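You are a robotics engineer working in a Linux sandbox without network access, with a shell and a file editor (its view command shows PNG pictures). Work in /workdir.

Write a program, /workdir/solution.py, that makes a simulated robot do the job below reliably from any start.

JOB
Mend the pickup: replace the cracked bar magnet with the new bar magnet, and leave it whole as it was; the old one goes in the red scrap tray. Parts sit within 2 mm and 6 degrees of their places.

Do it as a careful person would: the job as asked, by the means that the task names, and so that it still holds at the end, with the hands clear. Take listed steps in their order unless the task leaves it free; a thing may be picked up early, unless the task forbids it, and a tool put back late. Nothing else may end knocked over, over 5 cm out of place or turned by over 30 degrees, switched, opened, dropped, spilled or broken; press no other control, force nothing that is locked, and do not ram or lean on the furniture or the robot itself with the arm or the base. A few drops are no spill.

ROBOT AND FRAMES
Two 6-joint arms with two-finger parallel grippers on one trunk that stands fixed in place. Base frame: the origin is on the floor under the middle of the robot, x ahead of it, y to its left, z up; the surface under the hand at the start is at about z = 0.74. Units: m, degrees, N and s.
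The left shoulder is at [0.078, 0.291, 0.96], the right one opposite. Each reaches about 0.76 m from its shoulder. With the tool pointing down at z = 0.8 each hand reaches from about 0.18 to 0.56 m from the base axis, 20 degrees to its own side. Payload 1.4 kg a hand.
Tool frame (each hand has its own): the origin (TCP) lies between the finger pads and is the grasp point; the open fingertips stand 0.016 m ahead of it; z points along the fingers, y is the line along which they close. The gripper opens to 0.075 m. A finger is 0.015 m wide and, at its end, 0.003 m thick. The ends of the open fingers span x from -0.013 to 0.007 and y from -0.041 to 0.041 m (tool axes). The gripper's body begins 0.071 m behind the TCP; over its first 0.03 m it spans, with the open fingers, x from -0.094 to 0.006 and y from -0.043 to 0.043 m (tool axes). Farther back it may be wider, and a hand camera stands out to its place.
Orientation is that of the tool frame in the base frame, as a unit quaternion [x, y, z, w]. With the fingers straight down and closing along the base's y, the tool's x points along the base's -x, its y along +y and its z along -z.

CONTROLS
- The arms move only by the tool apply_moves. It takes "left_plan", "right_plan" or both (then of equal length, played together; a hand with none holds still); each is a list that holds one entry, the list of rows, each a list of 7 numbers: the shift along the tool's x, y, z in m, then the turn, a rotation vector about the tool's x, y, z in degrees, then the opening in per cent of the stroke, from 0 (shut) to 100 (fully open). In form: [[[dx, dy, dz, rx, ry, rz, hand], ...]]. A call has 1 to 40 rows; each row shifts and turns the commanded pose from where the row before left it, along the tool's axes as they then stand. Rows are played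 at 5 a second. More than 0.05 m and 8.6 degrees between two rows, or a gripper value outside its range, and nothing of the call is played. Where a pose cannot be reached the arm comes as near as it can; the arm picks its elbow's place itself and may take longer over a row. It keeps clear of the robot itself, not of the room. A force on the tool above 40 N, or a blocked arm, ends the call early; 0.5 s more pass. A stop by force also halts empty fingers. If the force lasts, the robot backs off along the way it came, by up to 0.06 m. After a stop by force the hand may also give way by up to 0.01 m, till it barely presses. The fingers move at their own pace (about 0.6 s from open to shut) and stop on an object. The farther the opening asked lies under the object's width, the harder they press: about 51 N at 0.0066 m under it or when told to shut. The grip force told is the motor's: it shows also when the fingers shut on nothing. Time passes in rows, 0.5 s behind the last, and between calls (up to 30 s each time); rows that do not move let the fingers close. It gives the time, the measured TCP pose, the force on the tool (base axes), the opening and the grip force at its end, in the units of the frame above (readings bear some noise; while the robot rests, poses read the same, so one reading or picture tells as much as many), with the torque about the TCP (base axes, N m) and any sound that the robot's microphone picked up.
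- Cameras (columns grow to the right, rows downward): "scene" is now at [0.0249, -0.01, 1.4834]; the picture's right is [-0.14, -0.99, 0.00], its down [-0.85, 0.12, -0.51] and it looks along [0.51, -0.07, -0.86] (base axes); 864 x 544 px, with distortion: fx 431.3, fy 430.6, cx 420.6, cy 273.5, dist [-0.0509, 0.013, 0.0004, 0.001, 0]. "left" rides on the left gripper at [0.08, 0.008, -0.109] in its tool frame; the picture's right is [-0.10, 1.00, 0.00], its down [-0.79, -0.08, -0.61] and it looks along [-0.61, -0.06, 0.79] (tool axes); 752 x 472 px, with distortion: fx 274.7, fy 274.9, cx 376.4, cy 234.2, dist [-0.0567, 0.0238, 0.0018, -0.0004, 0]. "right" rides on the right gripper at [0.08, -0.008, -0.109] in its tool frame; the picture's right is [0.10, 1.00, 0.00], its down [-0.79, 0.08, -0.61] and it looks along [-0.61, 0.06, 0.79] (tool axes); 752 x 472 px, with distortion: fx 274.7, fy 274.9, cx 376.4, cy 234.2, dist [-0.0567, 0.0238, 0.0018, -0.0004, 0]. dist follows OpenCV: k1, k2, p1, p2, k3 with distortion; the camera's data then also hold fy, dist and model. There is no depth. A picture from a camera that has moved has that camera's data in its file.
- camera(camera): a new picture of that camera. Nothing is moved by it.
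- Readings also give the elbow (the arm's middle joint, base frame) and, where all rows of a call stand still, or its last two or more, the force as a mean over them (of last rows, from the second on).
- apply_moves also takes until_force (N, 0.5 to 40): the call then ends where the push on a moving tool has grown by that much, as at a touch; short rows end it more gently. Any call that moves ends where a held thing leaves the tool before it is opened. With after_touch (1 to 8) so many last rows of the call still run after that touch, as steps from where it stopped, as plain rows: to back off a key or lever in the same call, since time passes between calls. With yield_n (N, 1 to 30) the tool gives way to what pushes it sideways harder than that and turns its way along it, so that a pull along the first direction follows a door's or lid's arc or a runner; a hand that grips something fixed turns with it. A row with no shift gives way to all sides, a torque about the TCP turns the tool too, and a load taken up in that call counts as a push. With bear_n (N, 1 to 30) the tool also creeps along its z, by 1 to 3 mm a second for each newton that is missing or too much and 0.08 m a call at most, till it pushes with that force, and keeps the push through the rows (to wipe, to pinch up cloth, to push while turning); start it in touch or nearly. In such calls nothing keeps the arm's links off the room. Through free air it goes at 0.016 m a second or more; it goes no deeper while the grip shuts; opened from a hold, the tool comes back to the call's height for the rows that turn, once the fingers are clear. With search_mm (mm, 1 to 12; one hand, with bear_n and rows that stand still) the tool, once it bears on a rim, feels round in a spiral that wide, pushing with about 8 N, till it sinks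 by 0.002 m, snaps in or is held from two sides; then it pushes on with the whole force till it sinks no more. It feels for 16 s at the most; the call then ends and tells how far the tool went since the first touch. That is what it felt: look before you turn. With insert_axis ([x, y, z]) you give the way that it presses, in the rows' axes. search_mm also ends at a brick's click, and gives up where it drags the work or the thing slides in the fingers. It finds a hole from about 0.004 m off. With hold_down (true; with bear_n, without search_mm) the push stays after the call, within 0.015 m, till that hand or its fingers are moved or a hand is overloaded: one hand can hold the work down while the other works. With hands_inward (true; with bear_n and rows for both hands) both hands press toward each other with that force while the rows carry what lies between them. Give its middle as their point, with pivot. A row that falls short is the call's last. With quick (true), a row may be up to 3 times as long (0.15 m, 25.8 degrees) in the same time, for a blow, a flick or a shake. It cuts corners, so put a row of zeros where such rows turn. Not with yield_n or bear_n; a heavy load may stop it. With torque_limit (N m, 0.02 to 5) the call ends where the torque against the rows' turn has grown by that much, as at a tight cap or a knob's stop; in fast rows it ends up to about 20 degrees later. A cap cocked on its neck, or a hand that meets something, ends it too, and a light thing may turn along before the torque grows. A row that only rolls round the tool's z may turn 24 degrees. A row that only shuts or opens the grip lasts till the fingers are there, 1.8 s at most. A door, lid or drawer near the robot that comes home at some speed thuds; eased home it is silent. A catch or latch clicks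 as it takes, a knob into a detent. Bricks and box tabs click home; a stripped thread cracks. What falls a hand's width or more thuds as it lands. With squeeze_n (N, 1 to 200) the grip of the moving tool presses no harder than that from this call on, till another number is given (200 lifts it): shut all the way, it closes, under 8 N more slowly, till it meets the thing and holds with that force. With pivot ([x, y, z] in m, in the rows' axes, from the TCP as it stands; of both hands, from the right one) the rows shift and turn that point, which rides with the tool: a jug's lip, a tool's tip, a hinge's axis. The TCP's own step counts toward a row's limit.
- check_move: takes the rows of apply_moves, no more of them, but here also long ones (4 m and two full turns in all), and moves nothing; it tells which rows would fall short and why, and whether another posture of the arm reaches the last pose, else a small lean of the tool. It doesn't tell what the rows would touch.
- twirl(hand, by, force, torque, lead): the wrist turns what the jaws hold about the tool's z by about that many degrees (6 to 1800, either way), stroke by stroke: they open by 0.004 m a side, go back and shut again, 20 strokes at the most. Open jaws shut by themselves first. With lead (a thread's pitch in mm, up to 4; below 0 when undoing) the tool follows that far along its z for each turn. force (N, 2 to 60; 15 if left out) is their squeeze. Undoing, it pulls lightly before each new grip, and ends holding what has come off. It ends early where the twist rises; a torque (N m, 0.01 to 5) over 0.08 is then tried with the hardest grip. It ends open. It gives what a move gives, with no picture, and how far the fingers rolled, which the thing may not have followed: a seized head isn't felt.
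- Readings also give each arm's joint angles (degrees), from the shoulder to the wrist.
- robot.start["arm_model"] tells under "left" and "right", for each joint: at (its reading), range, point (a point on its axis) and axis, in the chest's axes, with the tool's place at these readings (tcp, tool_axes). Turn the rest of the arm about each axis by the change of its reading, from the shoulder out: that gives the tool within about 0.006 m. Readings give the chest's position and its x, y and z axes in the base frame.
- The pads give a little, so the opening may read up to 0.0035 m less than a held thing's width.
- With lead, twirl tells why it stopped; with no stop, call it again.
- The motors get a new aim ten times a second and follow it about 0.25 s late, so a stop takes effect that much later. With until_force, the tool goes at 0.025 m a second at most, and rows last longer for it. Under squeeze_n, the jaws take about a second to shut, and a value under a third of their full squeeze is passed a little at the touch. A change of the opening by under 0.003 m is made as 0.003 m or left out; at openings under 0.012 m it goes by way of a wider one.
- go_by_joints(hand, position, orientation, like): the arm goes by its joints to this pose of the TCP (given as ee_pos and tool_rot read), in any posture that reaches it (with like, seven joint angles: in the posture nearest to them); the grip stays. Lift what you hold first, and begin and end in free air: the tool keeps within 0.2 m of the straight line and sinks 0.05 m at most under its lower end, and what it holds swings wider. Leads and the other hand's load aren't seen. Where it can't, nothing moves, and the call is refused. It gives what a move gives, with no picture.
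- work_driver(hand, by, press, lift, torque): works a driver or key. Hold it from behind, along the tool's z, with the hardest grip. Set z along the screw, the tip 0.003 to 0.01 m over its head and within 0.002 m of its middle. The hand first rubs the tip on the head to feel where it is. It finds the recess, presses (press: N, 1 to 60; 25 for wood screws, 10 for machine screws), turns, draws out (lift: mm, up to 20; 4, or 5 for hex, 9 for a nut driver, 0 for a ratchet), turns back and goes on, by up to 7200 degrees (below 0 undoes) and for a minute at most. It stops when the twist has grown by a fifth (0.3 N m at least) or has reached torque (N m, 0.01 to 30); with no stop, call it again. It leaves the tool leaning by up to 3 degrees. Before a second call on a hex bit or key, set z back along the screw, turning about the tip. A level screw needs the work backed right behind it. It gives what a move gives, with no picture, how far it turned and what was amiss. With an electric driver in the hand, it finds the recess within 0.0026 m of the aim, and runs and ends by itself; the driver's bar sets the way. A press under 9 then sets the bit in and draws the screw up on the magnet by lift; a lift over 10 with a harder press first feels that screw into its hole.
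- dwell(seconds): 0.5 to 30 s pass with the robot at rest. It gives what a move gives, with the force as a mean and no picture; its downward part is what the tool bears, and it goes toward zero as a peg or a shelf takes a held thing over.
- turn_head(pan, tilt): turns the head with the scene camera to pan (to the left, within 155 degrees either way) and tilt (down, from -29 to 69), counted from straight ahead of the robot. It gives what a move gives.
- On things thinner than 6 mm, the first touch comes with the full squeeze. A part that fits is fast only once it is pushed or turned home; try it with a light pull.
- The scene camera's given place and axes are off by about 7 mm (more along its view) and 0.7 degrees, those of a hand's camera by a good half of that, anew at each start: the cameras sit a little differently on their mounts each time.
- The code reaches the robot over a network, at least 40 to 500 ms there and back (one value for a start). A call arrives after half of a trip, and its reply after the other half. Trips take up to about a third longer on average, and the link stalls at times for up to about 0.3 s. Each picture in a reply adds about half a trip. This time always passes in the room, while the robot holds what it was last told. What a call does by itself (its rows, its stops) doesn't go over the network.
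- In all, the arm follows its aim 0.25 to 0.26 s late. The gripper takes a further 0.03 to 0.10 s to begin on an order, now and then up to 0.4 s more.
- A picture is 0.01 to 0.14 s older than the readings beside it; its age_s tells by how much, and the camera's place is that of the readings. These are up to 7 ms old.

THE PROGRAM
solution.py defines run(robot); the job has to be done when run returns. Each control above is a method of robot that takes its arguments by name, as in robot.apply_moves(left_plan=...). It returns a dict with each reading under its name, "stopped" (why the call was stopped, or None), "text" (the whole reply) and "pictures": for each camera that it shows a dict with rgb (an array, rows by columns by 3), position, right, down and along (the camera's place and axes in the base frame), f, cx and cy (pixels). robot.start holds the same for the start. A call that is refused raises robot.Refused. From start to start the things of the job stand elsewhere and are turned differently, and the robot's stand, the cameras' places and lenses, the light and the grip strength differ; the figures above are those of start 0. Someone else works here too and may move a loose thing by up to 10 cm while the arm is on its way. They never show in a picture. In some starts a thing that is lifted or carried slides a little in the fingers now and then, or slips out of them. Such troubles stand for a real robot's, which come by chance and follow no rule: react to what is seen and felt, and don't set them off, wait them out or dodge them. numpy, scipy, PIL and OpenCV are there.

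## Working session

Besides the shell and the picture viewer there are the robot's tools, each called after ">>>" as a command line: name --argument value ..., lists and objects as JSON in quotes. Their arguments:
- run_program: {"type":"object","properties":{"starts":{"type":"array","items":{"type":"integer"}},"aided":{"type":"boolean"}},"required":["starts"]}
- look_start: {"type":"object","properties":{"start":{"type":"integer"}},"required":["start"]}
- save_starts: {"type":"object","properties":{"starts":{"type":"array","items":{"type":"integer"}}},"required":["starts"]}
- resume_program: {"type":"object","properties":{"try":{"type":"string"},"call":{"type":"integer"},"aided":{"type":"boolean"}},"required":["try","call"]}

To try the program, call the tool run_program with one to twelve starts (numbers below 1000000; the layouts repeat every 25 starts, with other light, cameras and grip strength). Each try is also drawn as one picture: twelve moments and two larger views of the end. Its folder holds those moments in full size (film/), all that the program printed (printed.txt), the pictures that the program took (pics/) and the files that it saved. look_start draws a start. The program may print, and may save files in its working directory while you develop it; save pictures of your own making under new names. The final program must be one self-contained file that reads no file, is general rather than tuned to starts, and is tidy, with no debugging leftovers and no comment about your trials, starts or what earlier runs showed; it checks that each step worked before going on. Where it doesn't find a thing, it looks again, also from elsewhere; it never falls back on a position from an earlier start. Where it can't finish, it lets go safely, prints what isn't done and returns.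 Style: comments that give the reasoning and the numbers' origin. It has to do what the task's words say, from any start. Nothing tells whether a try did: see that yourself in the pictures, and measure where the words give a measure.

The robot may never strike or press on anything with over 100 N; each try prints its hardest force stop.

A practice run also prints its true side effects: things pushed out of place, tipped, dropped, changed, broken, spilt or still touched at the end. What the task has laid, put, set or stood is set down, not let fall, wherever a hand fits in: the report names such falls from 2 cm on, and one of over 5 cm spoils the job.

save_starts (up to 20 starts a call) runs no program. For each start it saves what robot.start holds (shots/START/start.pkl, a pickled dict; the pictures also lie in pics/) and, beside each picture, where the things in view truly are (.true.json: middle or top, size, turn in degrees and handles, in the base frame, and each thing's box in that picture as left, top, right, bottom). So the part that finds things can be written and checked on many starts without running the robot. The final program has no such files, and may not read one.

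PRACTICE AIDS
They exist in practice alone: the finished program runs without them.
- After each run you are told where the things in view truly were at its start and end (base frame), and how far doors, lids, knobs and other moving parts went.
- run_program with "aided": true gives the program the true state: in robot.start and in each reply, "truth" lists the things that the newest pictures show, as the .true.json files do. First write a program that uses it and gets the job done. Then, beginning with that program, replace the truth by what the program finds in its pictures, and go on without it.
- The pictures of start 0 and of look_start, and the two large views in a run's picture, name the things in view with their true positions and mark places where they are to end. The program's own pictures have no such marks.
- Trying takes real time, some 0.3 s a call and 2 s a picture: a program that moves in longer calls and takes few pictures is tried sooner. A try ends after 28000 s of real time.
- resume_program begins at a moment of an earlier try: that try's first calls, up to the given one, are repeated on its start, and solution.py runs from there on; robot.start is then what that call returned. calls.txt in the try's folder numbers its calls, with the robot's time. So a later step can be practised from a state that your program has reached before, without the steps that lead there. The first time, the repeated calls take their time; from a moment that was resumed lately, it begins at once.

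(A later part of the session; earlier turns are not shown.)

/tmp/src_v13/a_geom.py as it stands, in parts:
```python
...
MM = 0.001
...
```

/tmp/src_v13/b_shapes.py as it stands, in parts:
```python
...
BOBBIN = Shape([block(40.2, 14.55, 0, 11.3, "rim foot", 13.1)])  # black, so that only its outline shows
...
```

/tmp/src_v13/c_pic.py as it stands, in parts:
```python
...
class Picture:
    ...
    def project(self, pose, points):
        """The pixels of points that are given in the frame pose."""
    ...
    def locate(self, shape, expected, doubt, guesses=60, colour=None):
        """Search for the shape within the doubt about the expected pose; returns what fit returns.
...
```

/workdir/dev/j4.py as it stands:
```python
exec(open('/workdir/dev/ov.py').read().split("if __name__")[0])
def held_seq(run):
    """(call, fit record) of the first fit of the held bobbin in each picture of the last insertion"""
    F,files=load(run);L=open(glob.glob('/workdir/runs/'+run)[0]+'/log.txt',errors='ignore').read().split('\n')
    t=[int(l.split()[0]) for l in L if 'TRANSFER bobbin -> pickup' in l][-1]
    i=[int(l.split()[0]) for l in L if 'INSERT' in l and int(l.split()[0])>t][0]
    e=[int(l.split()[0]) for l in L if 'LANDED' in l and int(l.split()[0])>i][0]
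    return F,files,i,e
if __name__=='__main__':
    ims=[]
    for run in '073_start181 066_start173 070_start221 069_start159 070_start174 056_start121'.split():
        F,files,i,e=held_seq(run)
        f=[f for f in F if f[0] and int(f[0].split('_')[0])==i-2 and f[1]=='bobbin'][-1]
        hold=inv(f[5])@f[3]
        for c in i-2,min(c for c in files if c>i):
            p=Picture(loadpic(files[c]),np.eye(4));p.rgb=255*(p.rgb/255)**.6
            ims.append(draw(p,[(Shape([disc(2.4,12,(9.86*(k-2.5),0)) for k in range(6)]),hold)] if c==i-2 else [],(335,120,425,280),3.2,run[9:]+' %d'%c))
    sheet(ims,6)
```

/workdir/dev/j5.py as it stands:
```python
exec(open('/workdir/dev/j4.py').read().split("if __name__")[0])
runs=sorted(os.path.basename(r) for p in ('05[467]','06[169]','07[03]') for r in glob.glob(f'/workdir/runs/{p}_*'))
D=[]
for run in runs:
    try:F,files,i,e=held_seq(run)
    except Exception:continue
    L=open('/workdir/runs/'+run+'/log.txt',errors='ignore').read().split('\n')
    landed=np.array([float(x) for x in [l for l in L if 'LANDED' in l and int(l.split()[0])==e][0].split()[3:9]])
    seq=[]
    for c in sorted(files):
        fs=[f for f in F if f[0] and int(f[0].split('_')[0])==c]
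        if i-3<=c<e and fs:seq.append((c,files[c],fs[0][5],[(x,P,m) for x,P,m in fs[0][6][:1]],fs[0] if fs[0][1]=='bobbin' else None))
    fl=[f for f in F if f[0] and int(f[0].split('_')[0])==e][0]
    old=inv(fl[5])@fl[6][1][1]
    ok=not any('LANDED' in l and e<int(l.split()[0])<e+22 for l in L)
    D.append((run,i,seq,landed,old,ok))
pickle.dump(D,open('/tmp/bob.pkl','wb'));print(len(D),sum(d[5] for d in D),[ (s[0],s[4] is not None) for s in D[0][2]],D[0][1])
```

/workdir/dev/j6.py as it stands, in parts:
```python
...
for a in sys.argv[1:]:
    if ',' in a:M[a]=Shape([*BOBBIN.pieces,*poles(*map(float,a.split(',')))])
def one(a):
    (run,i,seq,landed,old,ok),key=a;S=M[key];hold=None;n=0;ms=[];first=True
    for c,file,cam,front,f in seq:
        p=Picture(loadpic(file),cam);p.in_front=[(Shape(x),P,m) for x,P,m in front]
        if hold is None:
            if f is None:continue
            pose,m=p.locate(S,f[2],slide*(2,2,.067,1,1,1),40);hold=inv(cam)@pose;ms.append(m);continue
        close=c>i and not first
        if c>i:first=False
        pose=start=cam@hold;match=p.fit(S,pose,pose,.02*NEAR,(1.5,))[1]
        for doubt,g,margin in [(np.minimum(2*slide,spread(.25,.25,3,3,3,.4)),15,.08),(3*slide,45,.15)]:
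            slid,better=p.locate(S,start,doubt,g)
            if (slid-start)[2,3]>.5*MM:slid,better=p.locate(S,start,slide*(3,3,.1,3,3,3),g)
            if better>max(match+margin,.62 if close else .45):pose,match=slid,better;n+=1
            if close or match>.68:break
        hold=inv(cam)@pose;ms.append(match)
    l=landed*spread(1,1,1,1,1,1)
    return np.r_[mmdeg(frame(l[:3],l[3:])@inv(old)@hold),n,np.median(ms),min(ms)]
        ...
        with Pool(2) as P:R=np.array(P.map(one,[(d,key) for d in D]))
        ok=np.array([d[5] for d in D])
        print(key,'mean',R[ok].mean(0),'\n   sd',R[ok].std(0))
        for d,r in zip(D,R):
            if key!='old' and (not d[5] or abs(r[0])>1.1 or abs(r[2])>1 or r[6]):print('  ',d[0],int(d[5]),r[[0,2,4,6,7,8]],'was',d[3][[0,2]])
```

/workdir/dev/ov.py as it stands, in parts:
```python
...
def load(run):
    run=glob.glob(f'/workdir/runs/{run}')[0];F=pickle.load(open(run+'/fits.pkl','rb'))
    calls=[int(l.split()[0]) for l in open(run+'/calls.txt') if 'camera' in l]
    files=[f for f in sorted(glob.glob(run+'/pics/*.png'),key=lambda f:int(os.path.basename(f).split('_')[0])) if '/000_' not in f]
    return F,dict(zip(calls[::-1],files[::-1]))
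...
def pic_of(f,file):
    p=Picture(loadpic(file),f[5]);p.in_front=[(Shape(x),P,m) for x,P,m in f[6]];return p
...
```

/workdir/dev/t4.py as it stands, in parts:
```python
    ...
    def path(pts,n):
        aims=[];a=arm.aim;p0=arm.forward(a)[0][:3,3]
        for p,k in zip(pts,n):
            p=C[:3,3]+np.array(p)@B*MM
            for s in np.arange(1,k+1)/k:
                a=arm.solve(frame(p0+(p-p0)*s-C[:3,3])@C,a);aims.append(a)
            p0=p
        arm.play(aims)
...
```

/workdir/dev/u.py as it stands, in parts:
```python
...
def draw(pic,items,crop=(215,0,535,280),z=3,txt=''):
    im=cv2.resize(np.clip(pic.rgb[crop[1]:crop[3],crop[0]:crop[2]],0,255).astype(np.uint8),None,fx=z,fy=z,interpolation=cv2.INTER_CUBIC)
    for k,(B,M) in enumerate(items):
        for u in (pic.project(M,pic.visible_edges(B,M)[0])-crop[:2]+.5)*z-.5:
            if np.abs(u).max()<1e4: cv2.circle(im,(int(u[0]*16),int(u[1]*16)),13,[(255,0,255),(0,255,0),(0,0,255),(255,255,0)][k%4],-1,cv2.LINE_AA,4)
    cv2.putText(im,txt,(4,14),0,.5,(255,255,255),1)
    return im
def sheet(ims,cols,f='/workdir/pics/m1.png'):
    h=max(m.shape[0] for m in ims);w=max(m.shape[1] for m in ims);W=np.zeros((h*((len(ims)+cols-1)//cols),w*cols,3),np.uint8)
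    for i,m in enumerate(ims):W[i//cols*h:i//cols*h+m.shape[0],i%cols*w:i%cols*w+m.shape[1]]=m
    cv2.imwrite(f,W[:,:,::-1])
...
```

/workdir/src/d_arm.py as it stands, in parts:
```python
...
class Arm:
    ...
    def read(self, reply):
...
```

```bash
cd /workdir && sed -i '1s/.*/exec(open("\/workdir\/dev\/j4.py").read().rsplit("if __name__",1)[0])/' dev/j5.py && python3 dev/j5.py && export OMP_NUM_THREADS=1 OPENBLAS_NUM_THREADS=1 && time python3 dev/j6.py old p
```

```text
91 87 [(176, True), (178, True), (181, True), (183, True), (185, True), (187, True), (189, True)] 178
old mean [  0.07   0.22  -0.14  -0.15   0.35   0.05   0.29   0.74   0.68] 
   sd [  0.56   0.45   0.86   0.46   0.46   0.16   0.52   0.07   0.09]
p mean [  0.30   0.27   0.10  -0.12   0.56   0.05   0.10   0.63   0.59] 
   sd [  0.61   0.46   0.72   0.47   0.57   0.17   0.30   0.06   0.06]
   054_start102 0 [  0.90   7.21   0.97   0.00   0.70   0.68] was [  0.30   7.20]
   054_start103 1 [  0.13  -0.15   0.21   1.00   0.64   0.52] was [ -0.50  -0.10]
   054_start104 1 [  0.57   0.79  -0.57   1.00   0.74   0.70] was [  0.80   0.60]
   054_start109 0 [ -1.53   8.55   1.59   0.00   0.64   0.62] was [ -0.80   7.10]
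   054_start110 1 [  0.76   6.12   0.52   0.00   0.68   0.66] was [  0.30   6.10]
   056_start117 1 [  1.35  -0.59   0.56   0.00   0.62   0.58] was [  0.80  -0.60]
   056_start121 1 [  0.19   0.42   0.39   1.00   0.62   0.58] was [ -0.40   0.30]
   056_start122 1 [ -1.33   0.97  -0.15   0.00   0.55   0.50] was [  0.40  -0.30]
   061_start138 1 [  1.12   0.01   0.91   0.00   0.73   0.67] was [  0.60   0.00]
   061_start144 1 [  1.14  -0.09   0.75   0.00   0.66   0.65] was [  0.30  -0.10]
   066_start149 1 [  1.53  -0.49  -0.08   0.00   0.61   0.56] was [  0.90  -0.50]
   066_start172 1 [  1.38  -0.15   0.65   1.00   0.68   0.60] was [  0.20   0.10]
   066_start197 1 [ -0.36   0.25   0.05   1.00   0.65   0.49] was [  0.50  -0.50]
   069_start158 0 [ -2.89   7.72   1.27   0.00   0.49   0.45] was [ -1.40   5.60]
   069_start163 1 [ -0.23   0.12   0.70   1.00   0.66   0.59] was [ -0.70   0.10]
   069_start164 1 [  0.74   0.07   0.30   1.00   0.71   0.65] was [  0.20   0.10]
   070_start174 1 [  0.53  -0.07   0.06   1.00   0.69   0.66] was [  0.00  -0.10]
   070_start175 1 [  1.38   0.01   0.46   0.00   0.61   0.59] was [  0.60  -0.00]
   070_start179 1 [  0.29  -0.09   0.88   1.00   0.62   0.56] was [ -0.20  -0.10]
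   070_start221 1 [ -1.37   0.99   1.08   0.00   0.51   0.49] was [  0.90  -0.70]
   073_start181 0 [ -4.58   8.09   1.98   0.00   0.56   0.55] was [ -2.10   5.70]
   073_start199 1 [  1.15   0.12  -0.43   0.00   0.61   0.58] was [  0.80   0.10]
real	1m7.635s
user	2m3.608s
sys	0m2.640s
```

```bash
cd /workdir && python3 - <<'E'
s=open('dev/j6.py').read()
s=s.replace("pose,m=p.locate(S,f[2]","pose,m=p.locate(BOBBIN if key.endswith('o') else S,f[2]").replace("a.split(',')","a.rstrip('o').split(',')")
s=s.replace("ok=np.array([d[5] for d in D])","ok=np.array([d[5] and d[3][2]<3 for d in D])").replace("if key!='old' and (not d[5] or abs(r[0])>1.1 or abs(r[2])>1 or r[6]):print('  ',d[0],int(d[5]),r[[0,2,4,6,7,8]],'was',d[3][[0,2]])","if key!='old' and d[5] and d[3][2]<3 and (abs(r[0])>1.1 or abs(r[2])>1 or r[6]):print(' ',d[0][9:],'%.1f %.1f n%d;'%(r[0],r[2],r[6]),end='')\n        print()")
open('dev/j6.py','w').write(s)
E
export OMP_NUM_THREADS=1 OPENBLAS_NUM_THREADS=1; python3 dev/j6.py old 2.4,12 2.4,12o 2.4,12.4 2.4,12.4o 2.1,12.4 2.4,11.6
```

```text
old mean [  0.06   0.22  -0.21  -0.14   0.34   0.06   0.29   0.74   0.68] 
   sd [  0.56   0.45   0.53   0.46   0.46   0.16   0.53   0.07   0.09]

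2.4,12 mean [  0.30   0.27   0.03  -0.11   0.56   0.04   0.10   0.63   0.59] 
   sd [  0.61   0.46   0.32   0.47   0.57   0.17   0.31   0.06   0.06]
  103 0.1 -0.2 n1;  104 0.6 0.8 n1;  117 1.3 -0.6 n0;  121 0.2 0.4 n1;  122 -1.3 1.0 n0;  138 1.1 0.0 n0;  144 1.1 -0.1 n0;  149 1.5 -0.5 n0;  172 1.4 -0.2 n1;  197 -0.4 0.3 n1;  163 -0.2 0.1 n1;  164 0.7 0.1 n1;  174 0.5 -0.1 n1;  175 1.4 0.0 n0;  179 0.3 -0.1 n1;  221 -1.4 1.0 n0;  199 1.1 0.1 n0;
2.4,12o mean [  0.09   0.27   0.14  -0.11   0.63   0.01   0.77   0.62   0.59] 
   sd [  0.65   0.46   0.37   0.49   0.58   0.21   0.54   0.07   0.07]
  103 -0.6 0.4 n1;  104 0.8 1.0 n1;  105 0.3 -0.2 n1;  106 0.4 0.0 n1;  107 0.6 0.1 n1;  108 0.2 -0.0 n1;  112 -0.0 0.2 n1;  113 -0.1 0.1 n1;  114 0.2 -0.1 n1;  116 0.3 0.3 n1;  117 1.3 -0.6 n1;  118 -0.1 0.2 n1;  119 0.1 0.8 n1;  120 -0.1 0.1 n1;  121 -0.4 0.7 n1;  122 -1.8 1.0 n0;  125 0.3 -0.1 n1;  126 0.0 0.5 n1;  128 0.5 -0.4 n1;  129 -0.0 -0.0 n1;  130 0.4 -0.1 n1;  131 -0.0 0.5 n1;  132 0.8 -0.4 n1;  133 1.0 -0.3 n1;  134 -0.4 -0.0 n1;  136 0.4 0.4 n1;  137 0.1 0.2 n1;  138 0.6 0.5 n1;  141 0.0 -0.1 n1;  142 -0.0 0.4 n1;  143 0.0 -0.2 n1;  144 1.2 -0.1 n1;  145 1.0 -0.5 n1;  146 -0.5 0.7 n1;  149 1.5 -0.5 n1;  150 0.4 0.1 n1;  151 0.6 -0.2 n1;  152 0.4 0.1 n1;  154 0.5 -0.1 n1;  172 1.5 -0.2 n2;  196 -0.3 0.8 n1;  197 -0.2 0.2 n2;  155 -1.1 -0.4 n1;  156 -0.6 0.7 n1;  157 1.1 -0.2 n1;  161 0.3 -0.3 n1;  162 0.5 0.3 n1;  163 -0.0 -0.0 n2;  164 0.5 0.3 n2;  165 0.7 -0.3 n1;  166 0.1 -0.3 n1;  167 0.3 0.3 n1;  168 0.8 -0.2 n1;  170 -0.1 1.0 n1;  174 0.6 -0.1 n2;  175 1.3 0.0 n1;  177 0.7 -0.3 n1;  178 0.5 0.2 n1;  179 -0.2 0.4 n1;  221 -1.5 1.0 n0;  223 0.2 -0.3 n1;  246 -0.1 0.4 n1;  247 -0.7 0.6 n1;  271 -1.1 0.5 n0;
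2.4,12.4 mean [ -0.04   0.26   0.03  -0.13   0.50   0.03   0.10   0.67   0.64] 
   sd [  0.59   0.45   0.31   0.47   0.56   0.16   0.31   0.07   0.07]
  103 -0.4 -0.0 n1;  104 0.8 0.7 n1;  121 -0.4 0.4 n1;  122 -1.8 0.9 n0;  149 1.2 -0.5 n0;  172 0.5 -0.0 n1;  197 -1.0 0.3 n1;  163 -0.6 0.2 n1;  164 0.4 0.2 n1;  169 -1.2 -0.0 n0;  174 0.1 0.0 n1;  179 -0.0 -0.1 n1;  221 -1.9 1.0 n0;  271 -1.2 0.5 n0;
2.4,12.4o mean [ -0.17   0.26   0.08  -0.14   0.52   0.03   0.28   0.67   0.63] 
   sd [  0.52   0.46   0.29   0.48   0.57   0.17   0.45   0.07   0.07]
  103 -0.5 0.1 n1;  104 0.8 0.7 n1;  106 -0.6 0.5 n1;  114 -0.3 0.2 n1;  121 -0.4 0.4 n1;  122 -1.8 1.0 n0;  125 -0.2 0.2 n1;  128 -0.3 -0.1 n1;  132 -0.1 0.0 n1;  133 -0.0 0.1 n1;  134 0.2 0.2 n1;  145 0.4 -0.4 n1;  152 0.4 -0.1 n1;  197 -1.5 0.4 n1;  155 -0.4 -0.0 n1;  161 -0.4 0.2 n1;  162 0.0 0.5 n1;  163 -0.7 0.4 n1;  164 0.2 0.4 n1;  165 -0.1 0.1 n1;  174 -0.0 0.2 n1;  177 -0.0 0.1 n1;  179 -0.2 0.1 n1;  221 -1.4 0.6 n1;  223 -0.5 -0.0 n1;  271 -1.1 0.5 n0;
2.1,12.4 mean [ -0.17   0.29   0.01  -0.17   0.48   0.07   0.14   0.59   0.56] 
   sd [  0.57   0.47   0.31   0.48   0.54   0.16   0.35   0.06   0.06]
  103 -0.6 0.1 n1;  104 1.0 0.6 n1;  121 -0.4 0.2 n1;  122 -1.9 0.9 n0;  134 0.2 -0.3 n1;  140 -0.6 -0.1 n1;  173 -1.1 0.3 n0;  197 -1.3 0.3 n1;  159 -0.6 -0.3 n1;  163 -0.7 0.2 n1;  164 0.2 0.3 n1;  169 -1.3 -0.0 n0;  174 -0.0 -0.0 n1;  179 -0.1 -0.2 n1;  221 -2.0 1.0 n0;  180 -0.8 0.1 n1;  271 -1.4 0.5 n0;
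2.4,11.6 mean [  0.77   0.27   0.01  -0.10   0.62   0.06   0.10   0.57   0.54] 
   sd [  0.67   0.46   0.33   0.47   0.67   0.17   0.31   0.06   0.06]
  100 1.6 -0.1 n0;  103 0.9 -0.5 n1;  104 0.0 0.8 n1;  107 1.5 -0.3 n0;  108 1.2 -0.4 n0;  117 1.5 -0.6 n0;  121 1.2 0.3 n1;  126 1.2 0.0 n0;  132 1.3 -0.4 n0;  133 1.5 -0.3 n0;  136 1.2 -0.1 n0;  138 1.5 0.0 n0;  144 1.6 -0.1 n0;  146 1.1 0.4 n0;  149 1.9 -0.5 n0;  153 1.2 0.0 n0;  172 2.3 -0.2 n1;  196 1.5 0.5 n0;  197 0.3 0.4 n1;  155 -1.3 -0.4 n0;  157 1.5 -0.2 n0;  160 1.1 0.2 n0;  163 0.4 -0.1 n1;  164 1.1 0.0 n1;  165 1.3 -0.3 n0;  167 1.4 -0.1 n0;  174 1.0 -0.3 n1;  175 1.9 0.0 n0;  179 0.9 -0.2 n1;  198 1.6 0.3 n0;  199 1.6 0.1 n0;  222 1.4 0.7 n0;  246 1.3 0.1 n0;  248 1.4 -0.1 n0;
```

```bash
cd /workdir && sed -i 's/slide\*(2,2,.067,1,1,1)/slide*(2,2,float(os.environ.get("ZD",.1))\/1.5,1,1,1)/; s/ or abs(r\[2\])>1 or r\[6\])/ or abs(r[2])>1)/' dev/j6.py; export OMP_NUM_THREADS=1 OPENBLAS_NUM_THREADS=1; for z in 0.25 0.6; do echo ZD $z; ZD=$z python3 dev/j6.py 2.4,12.4 2.6,12.4; done; python3 dev/j6.py 2.6,12.4 2.8,12.3;  grep -a -h 'PICK bobbin' runs/056_start122/log.txt runs/070_start221/log.txt runs/066_start197/log.txt runs/073_start271/log.txt runs/070_start169/log.txt | grep ' 740' | cut -c1-50
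```

```text
ZD 0.25
2.4,12.4 mean [ -0.05   0.26   0.05  -0.13   0.51   0.03   0.12   0.68   0.64] 
   sd [  0.53   0.45   0.27   0.47   0.55   0.16   0.32   0.07   0.07]
  122 -1.7 0.9 n0;  221 -1.7 0.8 n0;  271 -1.1 0.5 n0;
2.6,12.4 mean [ -0.03   0.23   0.05  -0.10   0.49   0.00   0.09   0.70   0.66] 
   sd [  0.53   0.45   0.27   0.47   0.56   0.16   0.29   0.07   0.07]
  122 -1.7 0.9 n0;  221 -1.6 0.9 n0;
ZD 0.6
2.4,12.4 mean [ -0.09   0.27   0.12  -0.13   0.54   0.03   0.12   0.68   0.65] 
   sd [  0.44   0.45   0.26   0.47   0.53   0.16   0.32   0.07   0.07]
  122 -1.2 0.6 n0;
2.6,12.4 mean [ -0.07   0.23   0.12  -0.10   0.52   0.00   0.09   0.70   0.67] 
   sd [  0.44   0.44   0.23   0.47   0.54   0.16   0.29   0.07   0.07]
  122 -1.1 0.6 n0;
2.6,12.4 mean [ -0.01   0.23   0.03  -0.10   0.48   0.01   0.09   0.70   0.66] 
   sd [  0.58   0.45   0.31   0.47   0.57   0.16   0.29   0.07   0.07]
  122 -1.8 0.9 n0;  149 1.2 -0.5 n0;  169 -1.2 -0.0 n0;  221 -1.9 1.0 n0;  271 -1.2 0.5 n0;
2.8,12.3 mean [  0.05   0.20   0.03  -0.08   0.53   0.02   0.10   0.64   0.60] 
   sd [  0.57   0.45   0.31   0.47   0.56   0.17   0.31   0.05   0.05]
  117 1.2 -0.6 n0;  122 -1.7 1.0 n0;  149 1.2 -0.5 n0;  221 -1.7 1.0 n0;
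199   416 PICK bobbin left lean 30 ends False off 
152   336 PICK bobbin left lean 25 ends False off 
178   395 PICK bobbin left lean 30 ends False off 
329   656 PICK bobbin left lean 35 ends False off 
339   677 PICK bobbin left lean 30 ends False off 
173   323 PICK bobbin left lean 25 ends False off 
155   321 PICK bobbin left lean 15 ends False off 
166   346 PICK bobbin left lean 20 ends False off 
```

```bash
cd /workdir && export OMP_NUM_THREADS=1 OPENBLAS_NUM_THREADS=1; for z in 1.0 1.5; do echo ZD $z; ZD=$z python3 dev/j6.py 2.6,12.4; done; cat > dev/j7.py <<'E'
exec(open('/workdir/dev/ov.py').read().split("if __name__")[0])
runs=sorted(os.path.basename(r) for p in ('05[467]','06[169]','07[03]') for r in glob.glob(f'/workdir/runs/{p}_*'))
R=[]
for run in runs:
    L=[l for l in open('/workdir/runs/'+run+'/log.txt',errors='ignore') if 'in seat cover' in l]
    if not L:continue
    c=int(L[-1].split()[0]);F,files=load(run)
    f=[f for f in F if f[0] and int(f[0].split('_')[0])==c and f[1]=='cover']
    if not f or f[-1][4]<.6:continue
    f=f[-1];p=pic_of(f,files[c])
    a=np.linspace(0,2*np.pi,12,endpoint=False)
    def at(r):
        pts=np.array([(9.86*(k-2.5)+q*np.cos(t),q*np.sin(t),22) for k in range(6) for q in r for t in a])*MM
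        return cv2.remap(p.rgb.mean(2),p.project(f[3],pts)[None].astype(np.float32),None,cv2.INTER_LINEAR).reshape(6,-1)
    inner,outer=at((.5,1,1.5,2)),at((6,))
    v=inner.max(1)/np.median(outer,1);sd=np.ptp(inner,axis=1)/np.median(outer,1)
    u=p.project(f[3],np.array([[0,0,.022]]))[0].astype(int)
    R.append((np.median(v),np.median(sd),run,draw(p,[],(u[0]-30,u[1]-70,u[0]+30,u[1]+50),2.6,run[9:]+' %.2f'%np.median(v))))
R.sort(key=lambda r:r[0]);print([(r[2][9:],round(float(r[0]),2),round(float(r[1]),2)) for r in R[:10]],R[len(R)//2][:2])
sheet([r[3] for r in R[:8]+R[40:43]],11)
E
python3 dev/j7.py
```

```text
ZD 1.0
2.6,12.4 mean [ -0.10   0.24   0.17  -0.10   0.53   0.00   0.09   0.70   0.67] 
   sd [  0.43   0.44   0.27   0.47   0.54   0.16   0.29   0.06   0.07]

ZD 1.5
2.6,12.4 mean [ -0.12   0.24   0.20  -0.10   0.55   0.00   0.09   0.70   0.67] 
   sd [  0.45   0.44   0.30   0.47   0.54   0.16   0.29   0.06   0.07]
  169 0.1 -1.1 n0;
[('181', 0.57, 0.52), ('197', 0.61, 0.33), ('123', 0.65, 0.41), ('198', 0.66, 0.4), ('222', 0.72, 0.31), ('160', 0.72, 0.5), ('248', 0.73, 0.43), ('196', 0.73, 0.4), ('122', 0.74, 0.3), ('169', 0.74, 0.37)] (np.float32(1.0155404), np.float32(0.7348423))
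```

View /workdir/pics/m1.png

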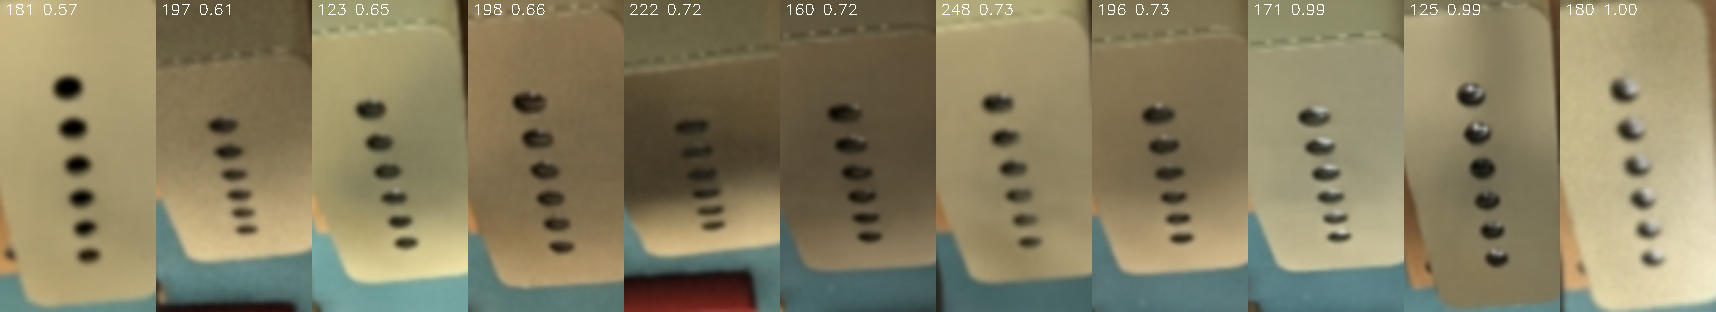

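```bash
cd /workdir && sed -i 's/^    v=inner.max(1).*/    v=at((0,)).mean(1)\/np.median(outer,1);sd=v*0+v.mean()/' dev/j7.py && python3 dev/j7.py; grep -n 'BOBBIN\|looks' src/*.py | cut -c1-170; sed -n 21,66p src/b_shapes.py | grep -n -B1 -A12 'PARTS ='
```

```text
[('181', 0.07, 0.09), ('134', 0.28, 0.33), ('247', 0.28, 0.3), ('148', 0.29, 0.3), ('119', 0.31, 0.33), ('125', 0.33, 0.33), ('197', 0.34, 0.34), ('123', 0.34, 0.34), ('132', 0.34, 0.35), ('145', 0.34, 0.35)] (np.float32(0.42927083), np.float32(0.47003278))
src/a_geom.py:78:    """The pose of a thing that looks the same from both ends, turned so that it heads like the other."""
src/b_shapes.py:11:BOBBIN = Shape([block(40.2, 14.55, 0, 11.3, "rim foot", 13.1)])  # black, so that only its outline shows
src/b_shapes.py:35:PARTS = {"cover": (COVER, COVER.on_side(), OPEN_COVER), "bobbin": (BOBBIN, BOBBIN.on_side(), BOBBIN),
src/d_arm.py:12:    """Moves one arm smoothly, making up for its joints' friction, and looks through its camera."""
src/f_bench.py:18:        self.looks = HELD_COVER if shape is COVER else shape
src/g_job.py:169:        match = picture.fit(grasp.looks, pose, pose, 0.02 * NEAR, (1.5,))[1]
src/g_job.py:174:            slid, better = picture.locate(grasp.looks, arm.pose @ hold, doubt, guesses)
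src/g_job.py:176:                slid, better = picture.locate(grasp.looks, arm.pose @ hold, grasp.slide * (3, 3, 0.1, 3, 3, 3), guesses)
src/g_job.py:214:            if name == "bobbin" and way == UPRIGHT and np.ptp(view.along(view.light, pose, BOBBIN)) < 0.35:
src/g_job.py:327:            pose = arm.look().locate(grasp.looks, pose, doubt, 40)[0]
src/g_job.py:419:        entry = {MAGNET: 4.5 * MM, BOBBIN: 8 * MM, COVER: 18.6 * MM}[grasp.shape]
14-UPRIGHT, ON_SIDE, UPSIDE_DOWN = range(3)
15:PARTS = {"cover": (COVER, COVER.on_side(), OPEN_COVER), "bobbin": (BOBBIN, BOBBIN.on_side(), BOBBIN),
16-         **dict.fromkeys((NEW, CRACKED), (MAGNET, MAGNET.on_side()))}
17-SEATS = {NEW: 29.5 * MM, CRACKED: 29.5 * MM, "bobbin": 36 * MM, "cover": 28 * MM}  # heights over the table
18-WHOLE = [NEW, "bobbin", "cover"]  # from the bottom up, as the leaflet shows them
19-
20-
21-@cache
22-def pickup(*names):
23-    """The pickup on its board with these parts in place."""
24-    return Shape(BOARD + BASEPLATE + [(low + (0, 0, SEATS[name]), high + (0, 0, SEATS[name]), edges)
25-                                      for name in names for low, high, edges in PARTS[name][UPRIGHT].pieces])
26-
27-
```

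```bash
cd /workdir; wc -l src/*.py; cat src/a_geom.py src/b_shapes.py
```

```text
  159 src/a_geom.py
   66 src/b_shapes.py
  174 src/c_pic.py
  254 src/d_arm.py
  138 src/e_survey.py
  244 src/f_bench.py
  585 src/g_job.py
 1620 total
"""Mend the pickup: swap its cracked bar magnet for the new one, and put it together again.

The head's camera maps the table. The cover, the bobbin and the cracked magnet then come off in turn, and the
new magnet, the bobbin and the cover go on. The motors tell a hand's pose only to some millimetres and degrees,
so each hand is steered by its own camera: a known shape is fitted to the edges in the picture, which gives
the hand's true pose against that thing.

Every step is checked by the grip's width, by touch, by sound or by a look. After any trouble the hands are
emptied, the table is surveyed anew, and the next move is chosen from what then lies where.
"""
from collections import Counter
from contextlib import suppress
from functools import cache
from itertools import islice

import cv2
import numpy as np
from numpy.linalg import inv, norm
from scipy.spatial import ConvexHull
from scipy.spatial.transform import Rotation

MM = 0.001
DEG = np.pi / 180
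ENDS = (1, -1)
TABLE = 0.74  # height of the table top, from the task


class Trouble(Exception):
    """A step did not work out; the text says what was seen."""


MISHAPS = Trouble, ValueError, LookupError  # also a picture or a posture that the sums cannot cope with


# ---------------------------------------------------------------- poses (4 x 4 matrices)

def frame(position=(0, 0, 0), turn=(0, 0, 0)):
    """The pose with this position (m) and rotation vector (rad)."""
    pose = np.eye(4)
    pose[:3, :3] = cv2.Rodrigues(np.array(turn, float))[0]
    pose[:3, 3] = position
    return pose


def twist(pose):
    """Position and rotation vector of a pose, as six numbers."""
    return np.r_[pose[:3, 3], Rotation.from_matrix(pose[:3, :3]).as_rotvec()]


def apply(pose, points):
    return points @ pose[:3, :3].T + pose[:3, 3]


def heading(pose):
    """The direction of a thing's long (x) axis, seen from above."""
    return np.arctan2(pose[1, 0], pose[0, 0])


def flat(x, y, yaw, z=TABLE):
    """The pose of a thing that lies level."""
    return frame((x, y, z), (0, 0, yaw))


def levelled(pose, z=TABLE):
    return flat(*pose[:2, 3], heading(pose), z)


def raised(pose, height):
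    return frame((0, 0, height)) @ pose


def turned(pose, quarters):
    """The pose after so many quarter turns about its own z."""
    return pose @ frame(turn=(0, 0, quarters * np.pi / 2))


def aligned(pose, other):
    """The pose of a thing that looks the same from both ends, turned so that it heads like the other."""
    return turned(pose, 2 * (pose[:2, 0] @ other[:2, 0] < 0))


def spread(x, y, z, roll, pitch, yaw):
    """How far a pose may be off along and about its own axes, from mm and degrees."""
    return np.r_[np.multiply((x, y, z), MM), np.multiply((roll, pitch, yaw), DEG)]


# ---------------------------------------------------------------- shapes (sizes in mm)

def ring(half_x, half_y, z, radius=0, at=(0, 0)):
    """A level rectangle with rounded corners, anticlockwise."""
    arc = np.linspace(0, np.pi / 2, 1 if radius == 0 else 4 if radius < 8 else 7)
    points = np.array([(at[0] + i * (half_x - radius) + radius * np.cos(a + k * np.pi / 2),
                        at[1] + j * (half_y - radius) + radius * np.sin(a + k * np.pi / 2), z)
                       for k, (i, j) in enumerate([(1, 1), (-1, 1), (-1, -1), (1, -1)]) for a in arc])
    return points[norm(points - np.roll(points, 1, 0), axis=1) > 1e-6] * MM


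def block(half_x, half_y, bottom, top, edges, radius=0, at=(0, 0)):
    """An upright piece of a shape; edges names those of its edges that show well."""
    return ring(half_x, half_y, bottom, radius, at), ring(half_x, half_y, top, radius, at), edges


def disc(radius, z, at):
    """A circle on a face: a hole or a screw head."""
    return block(radius, radius, z, z, "top", radius, at)


def walls(half_x, half_y, height):
    """Four thin walls, which hide things and are kept clear of, but have no edges to look for."""
    return [piece for i in ENDS for piece in (block(0.8, half_y, 0, height, "", at=(half_x * i, 0)),
                                              block(half_x, 0.8, 0, height, "", at=(0, half_y * i)))]


class Shape:
    """Convex pieces, each spanned between two rings, with points every 2 mm along their edges.

    Of a piece's edges the "top" ones show from all sides; "rim" (the same), "foot" and "side" ones show
    only on its outline, where one of the two faces that meet there is turned to the eye."""

    def __init__(self, pieces, pose=np.eye(4)):
        self.pieces, self.solids, samples = [(apply(pose, a), apply(pose, b), edges) for a, b, edges in pieces], [], []
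        for low, high, edges in self.pieces:
            after_low, after_high = np.roll(low, -1, 0), np.roll(high, -1, 0)
            wall = np.cross(after_low - low, high - low)
            up = np.tile(pose[:3, 2], (len(low), 1))
            lines = {"top": zip(high, after_high, 0 * up, 0 * up), "rim": zip(high, after_high, wall, up),
                     "foot": zip(low, after_low, wall, -up), "side": zip(low, high, wall, np.roll(wall, 1, 0))}
            for a, b, face_a, face_b in (line for kind in lines if kind in edges for line in lines[kind]):
                count = max(1, int(norm(b - a) / (2 * MM)))
                samples += [(a + (b - a) * (k + 0.5) / count, (b - a) / norm(b - a), face_a, face_b)
                            for k in range(count)]
            if (high != low).any() and "hollow" not in edges:
                self.solids.append(np.unique(ConvexHull(np.r_[low, high]).equations.round(7), axis=0))
        self.points, self.along, self.face_a, self.face_b = np.reshape(samples, (-1, 4, 3)).transpose(1, 0, 2)
        self.corners = np.vstack([np.r_[low, high] for low, high, _ in self.pieces])
        self.size = self.corners.max(0)  # half its length, half its width, and its height

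    def on_side(self):
        """The shape rolled over by a quarter turn, so that its underside faces along y."""
        return Shape(self.pieces, frame((0, self.size[2] / 2, self.size[1]), (np.pi / 2, 0, 0)))

    def hides(self, eye, points, grow):
        """Which points have a piece, grown by so much, between them and the eye."""
        hidden = np.zeros(len(points), bool)
        for planes in self.solids:
            a = planes[:, :3] @ eye + planes[:, 3] - grow
            b = points @ planes[:, :3].T + planes[:, 3] - grow
            cut = a / np.where(a == b, 1e-12, a - b)
            enter = np.where((a > 0) & (b <= 0), cut, 0).max(1)
            leave = np.where((a <= 0) & (b > 0), cut, 1).min(1)
            hidden |= (enter < leave) & ~((a > 0) & (b > 0)).any(1)
        return hidden

    def distance(self, points):
        """A lower bound, up to 0.05 m, on the distance of the nearest of these points; negative inside."""
        points = points[((points > self.corners.min(0) - 0.05) & (points < self.size + 0.05)).all(1)]
        return min((points @ p[:, :3].T + p[:, 3]).max(1).min(initial=0.05) for p in self.solids)


# All sizes were measured in hand-camera pictures. A thing's frame lies in the middle of its
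# underside, with x along its length.
BOARD = [block(70, 34.8, 0, 14.8, "top foot side"), block(47, 20.8, 16, 27.4, "top foot"),
         *(disc(3.9, 15.9, (59.2 * i, 24 * j)) for i in ENDS for j in ENDS)]
BASEPLATE = [block(40.7, 14.9, 28, 29.3, "top", 5.7),
             *(block(4.9, 11.9, 29.5, 36, "top foot side", at=(33.7 * i, 0)) for i in ENDS),  # spacers
             *(block(1.9, 1.9, 36, 43, "side", 1.9, (34.6 * i, 0)) for i in ENDS),  # pins
             *(block(4.9, 1.75, 29.5, 32.8, "top", at=(23.9 * i, 8.65 * j)) for i in ENDS for j in ENDS)]
BARE_BOARD = Shape(BOARD)
MAGNET = Shape([block(27.65, 6.15, 0.35, 5.65, "rim foot side")])  # the outline of a 56 x 12 x 6 bar with eased edges
BOBBIN = Shape([block(40.2, 14.55, 0, 11.3, "rim foot", 13.1)])  # black, so that only its outline shows
COVER = Shape([block(43.6, 18, 0, 22, "top foot side", 6.3), *(disc(3.1, 22, (9.86 * (k - 2.5), 0)) for k in range(6))])
# The thin cover narrows in a grip, so there only its holes and its ends tell where it is.
HELD_COVER = Shape([block(43.6, 18, 0, 22, "", 6.3), *COVER.pieces[1:],
                    *(block(0, 11, 0, 22, "top foot hollow", at=(43.6 * i, 0)) for i in ENDS)])
# Upside down it shows its rim, and its holes between its walls.
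OPEN_COVER = Shape([block(43.6, 18, 0, 22, "top foot side hollow", 6.3), *walls(42.4, 16.8, 22),
                    *(disc(3.1, 1, (9.86 * (k - 2.5), 0)) for k in range(6))])
TRAY_OUTLINE = Shape([(ring(63.8, 42.8, 0, 5.5), ring(65, 45, 22, 7.9), "rim foot side hollow")])
TRAY = Shape([*TRAY_OUTLINE.pieces, block(62, 42.3, 23.5, 23.5, "top", 6), *walls(62.8, 42, 22)])
REST = Shape([block(25, 16, 0, 8, "top")])
# The leaflet is an A3 sheet that leans back on a prop; its frame lies 20 mm behind its front foot.
LEAFLET = Shape([(ring(211, 96.5, 0, at=(0, 76.5)), ring(211, 1, 261, at=(0, 133)), "top foot side")])
# The window sill overhangs the table at the height of a wrist; it is given in the frame of the fixed pickup.
SILL = Shape([block(600, 92, 211, 236, "top foot side", at=(752, 200))])
# The robot keeps a hand's camera 0.17 m ahead of its middle, up to 0.85 m high; it reads that place to 15 mm.
BODY = Shape([block(185, 600, 0, 865, "")])
# The wrist's motor stands out from the last joint's axis, on the side away from the shoulder.
MOTOR = Shape([block(40, 33, -200, -133, "top foot side", at=(-70, 0))])

CRACKED, NEW = "cracked magnet", "new magnet"
THINGS = {"leaflet": LEAFLET, "tray": TRAY, "rest": REST, "sill": SILL, "body": BODY}
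# The shapes of each part as it lies upright, on its side and upside down.
UPRIGHT, ON_SIDE, UPSIDE_DOWN = range(3)
PARTS = {"cover": (COVER, COVER.on_side(), OPEN_COVER), "bobbin": (BOBBIN, BOBBIN.on_side(), BOBBIN),
         **dict.fromkeys((NEW, CRACKED), (MAGNET, MAGNET.on_side()))}
SEATS = {NEW: 29.5 * MM, CRACKED: 29.5 * MM, "bobbin": 36 * MM, "cover": 28 * MM}  # heights over the table
WHOLE = [NEW, "bobbin", "cover"]  # from the bottom up, as the leaflet shows them


@cache
def pickup(*names):
    """The pickup on its board with these parts in place."""
    return Shape(BOARD + BASEPLATE + [(low + (0, 0, SEATS[name]), high + (0, 0, SEATS[name]), edges)
                                      for name in names for low, high, edges in PARTS[name][UPRIGHT].pieces])


def fingers(opening):
    """Both fingers in the tool frame, from their sections (z, x from, x to, thickness)."""
    pieces = []
    for side in ENDS:
        root, bend, tip = (ring((x1 - x0) / 2, t / 2, z, at=((x0 + x1) / 2, side * (opening / MM + t + 0.6) / 2))
                           for z, x0, x1, t in [(-40, -44, 7.1, 18.8), (-12, -26.6, 7, 7.2), (16, -6.8, 6.4, 2.5)])
        pieces += [(root, bend, "side"), (bend, tip, "side top")]
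    return Shape(pieces)


@cache
def whole_hand(opening):
    """The fingers with their carriers, the gripper's body, the wrist and the camera, in the tool frame."""
    edges = "top foot side"
    return Shape([*fingers(opening).pieces, block(38, opening / MM / 2 + 38, -71, -52, edges, at=(-31, 0)),
                  block(50, 43, -101, -71, edges, at=(-44, 0)), block(45, 45, -280, -101, edges, 45, (-44, 0)),
                  block(18, 24, -128, -92, edges, at=(83, 0))])
```

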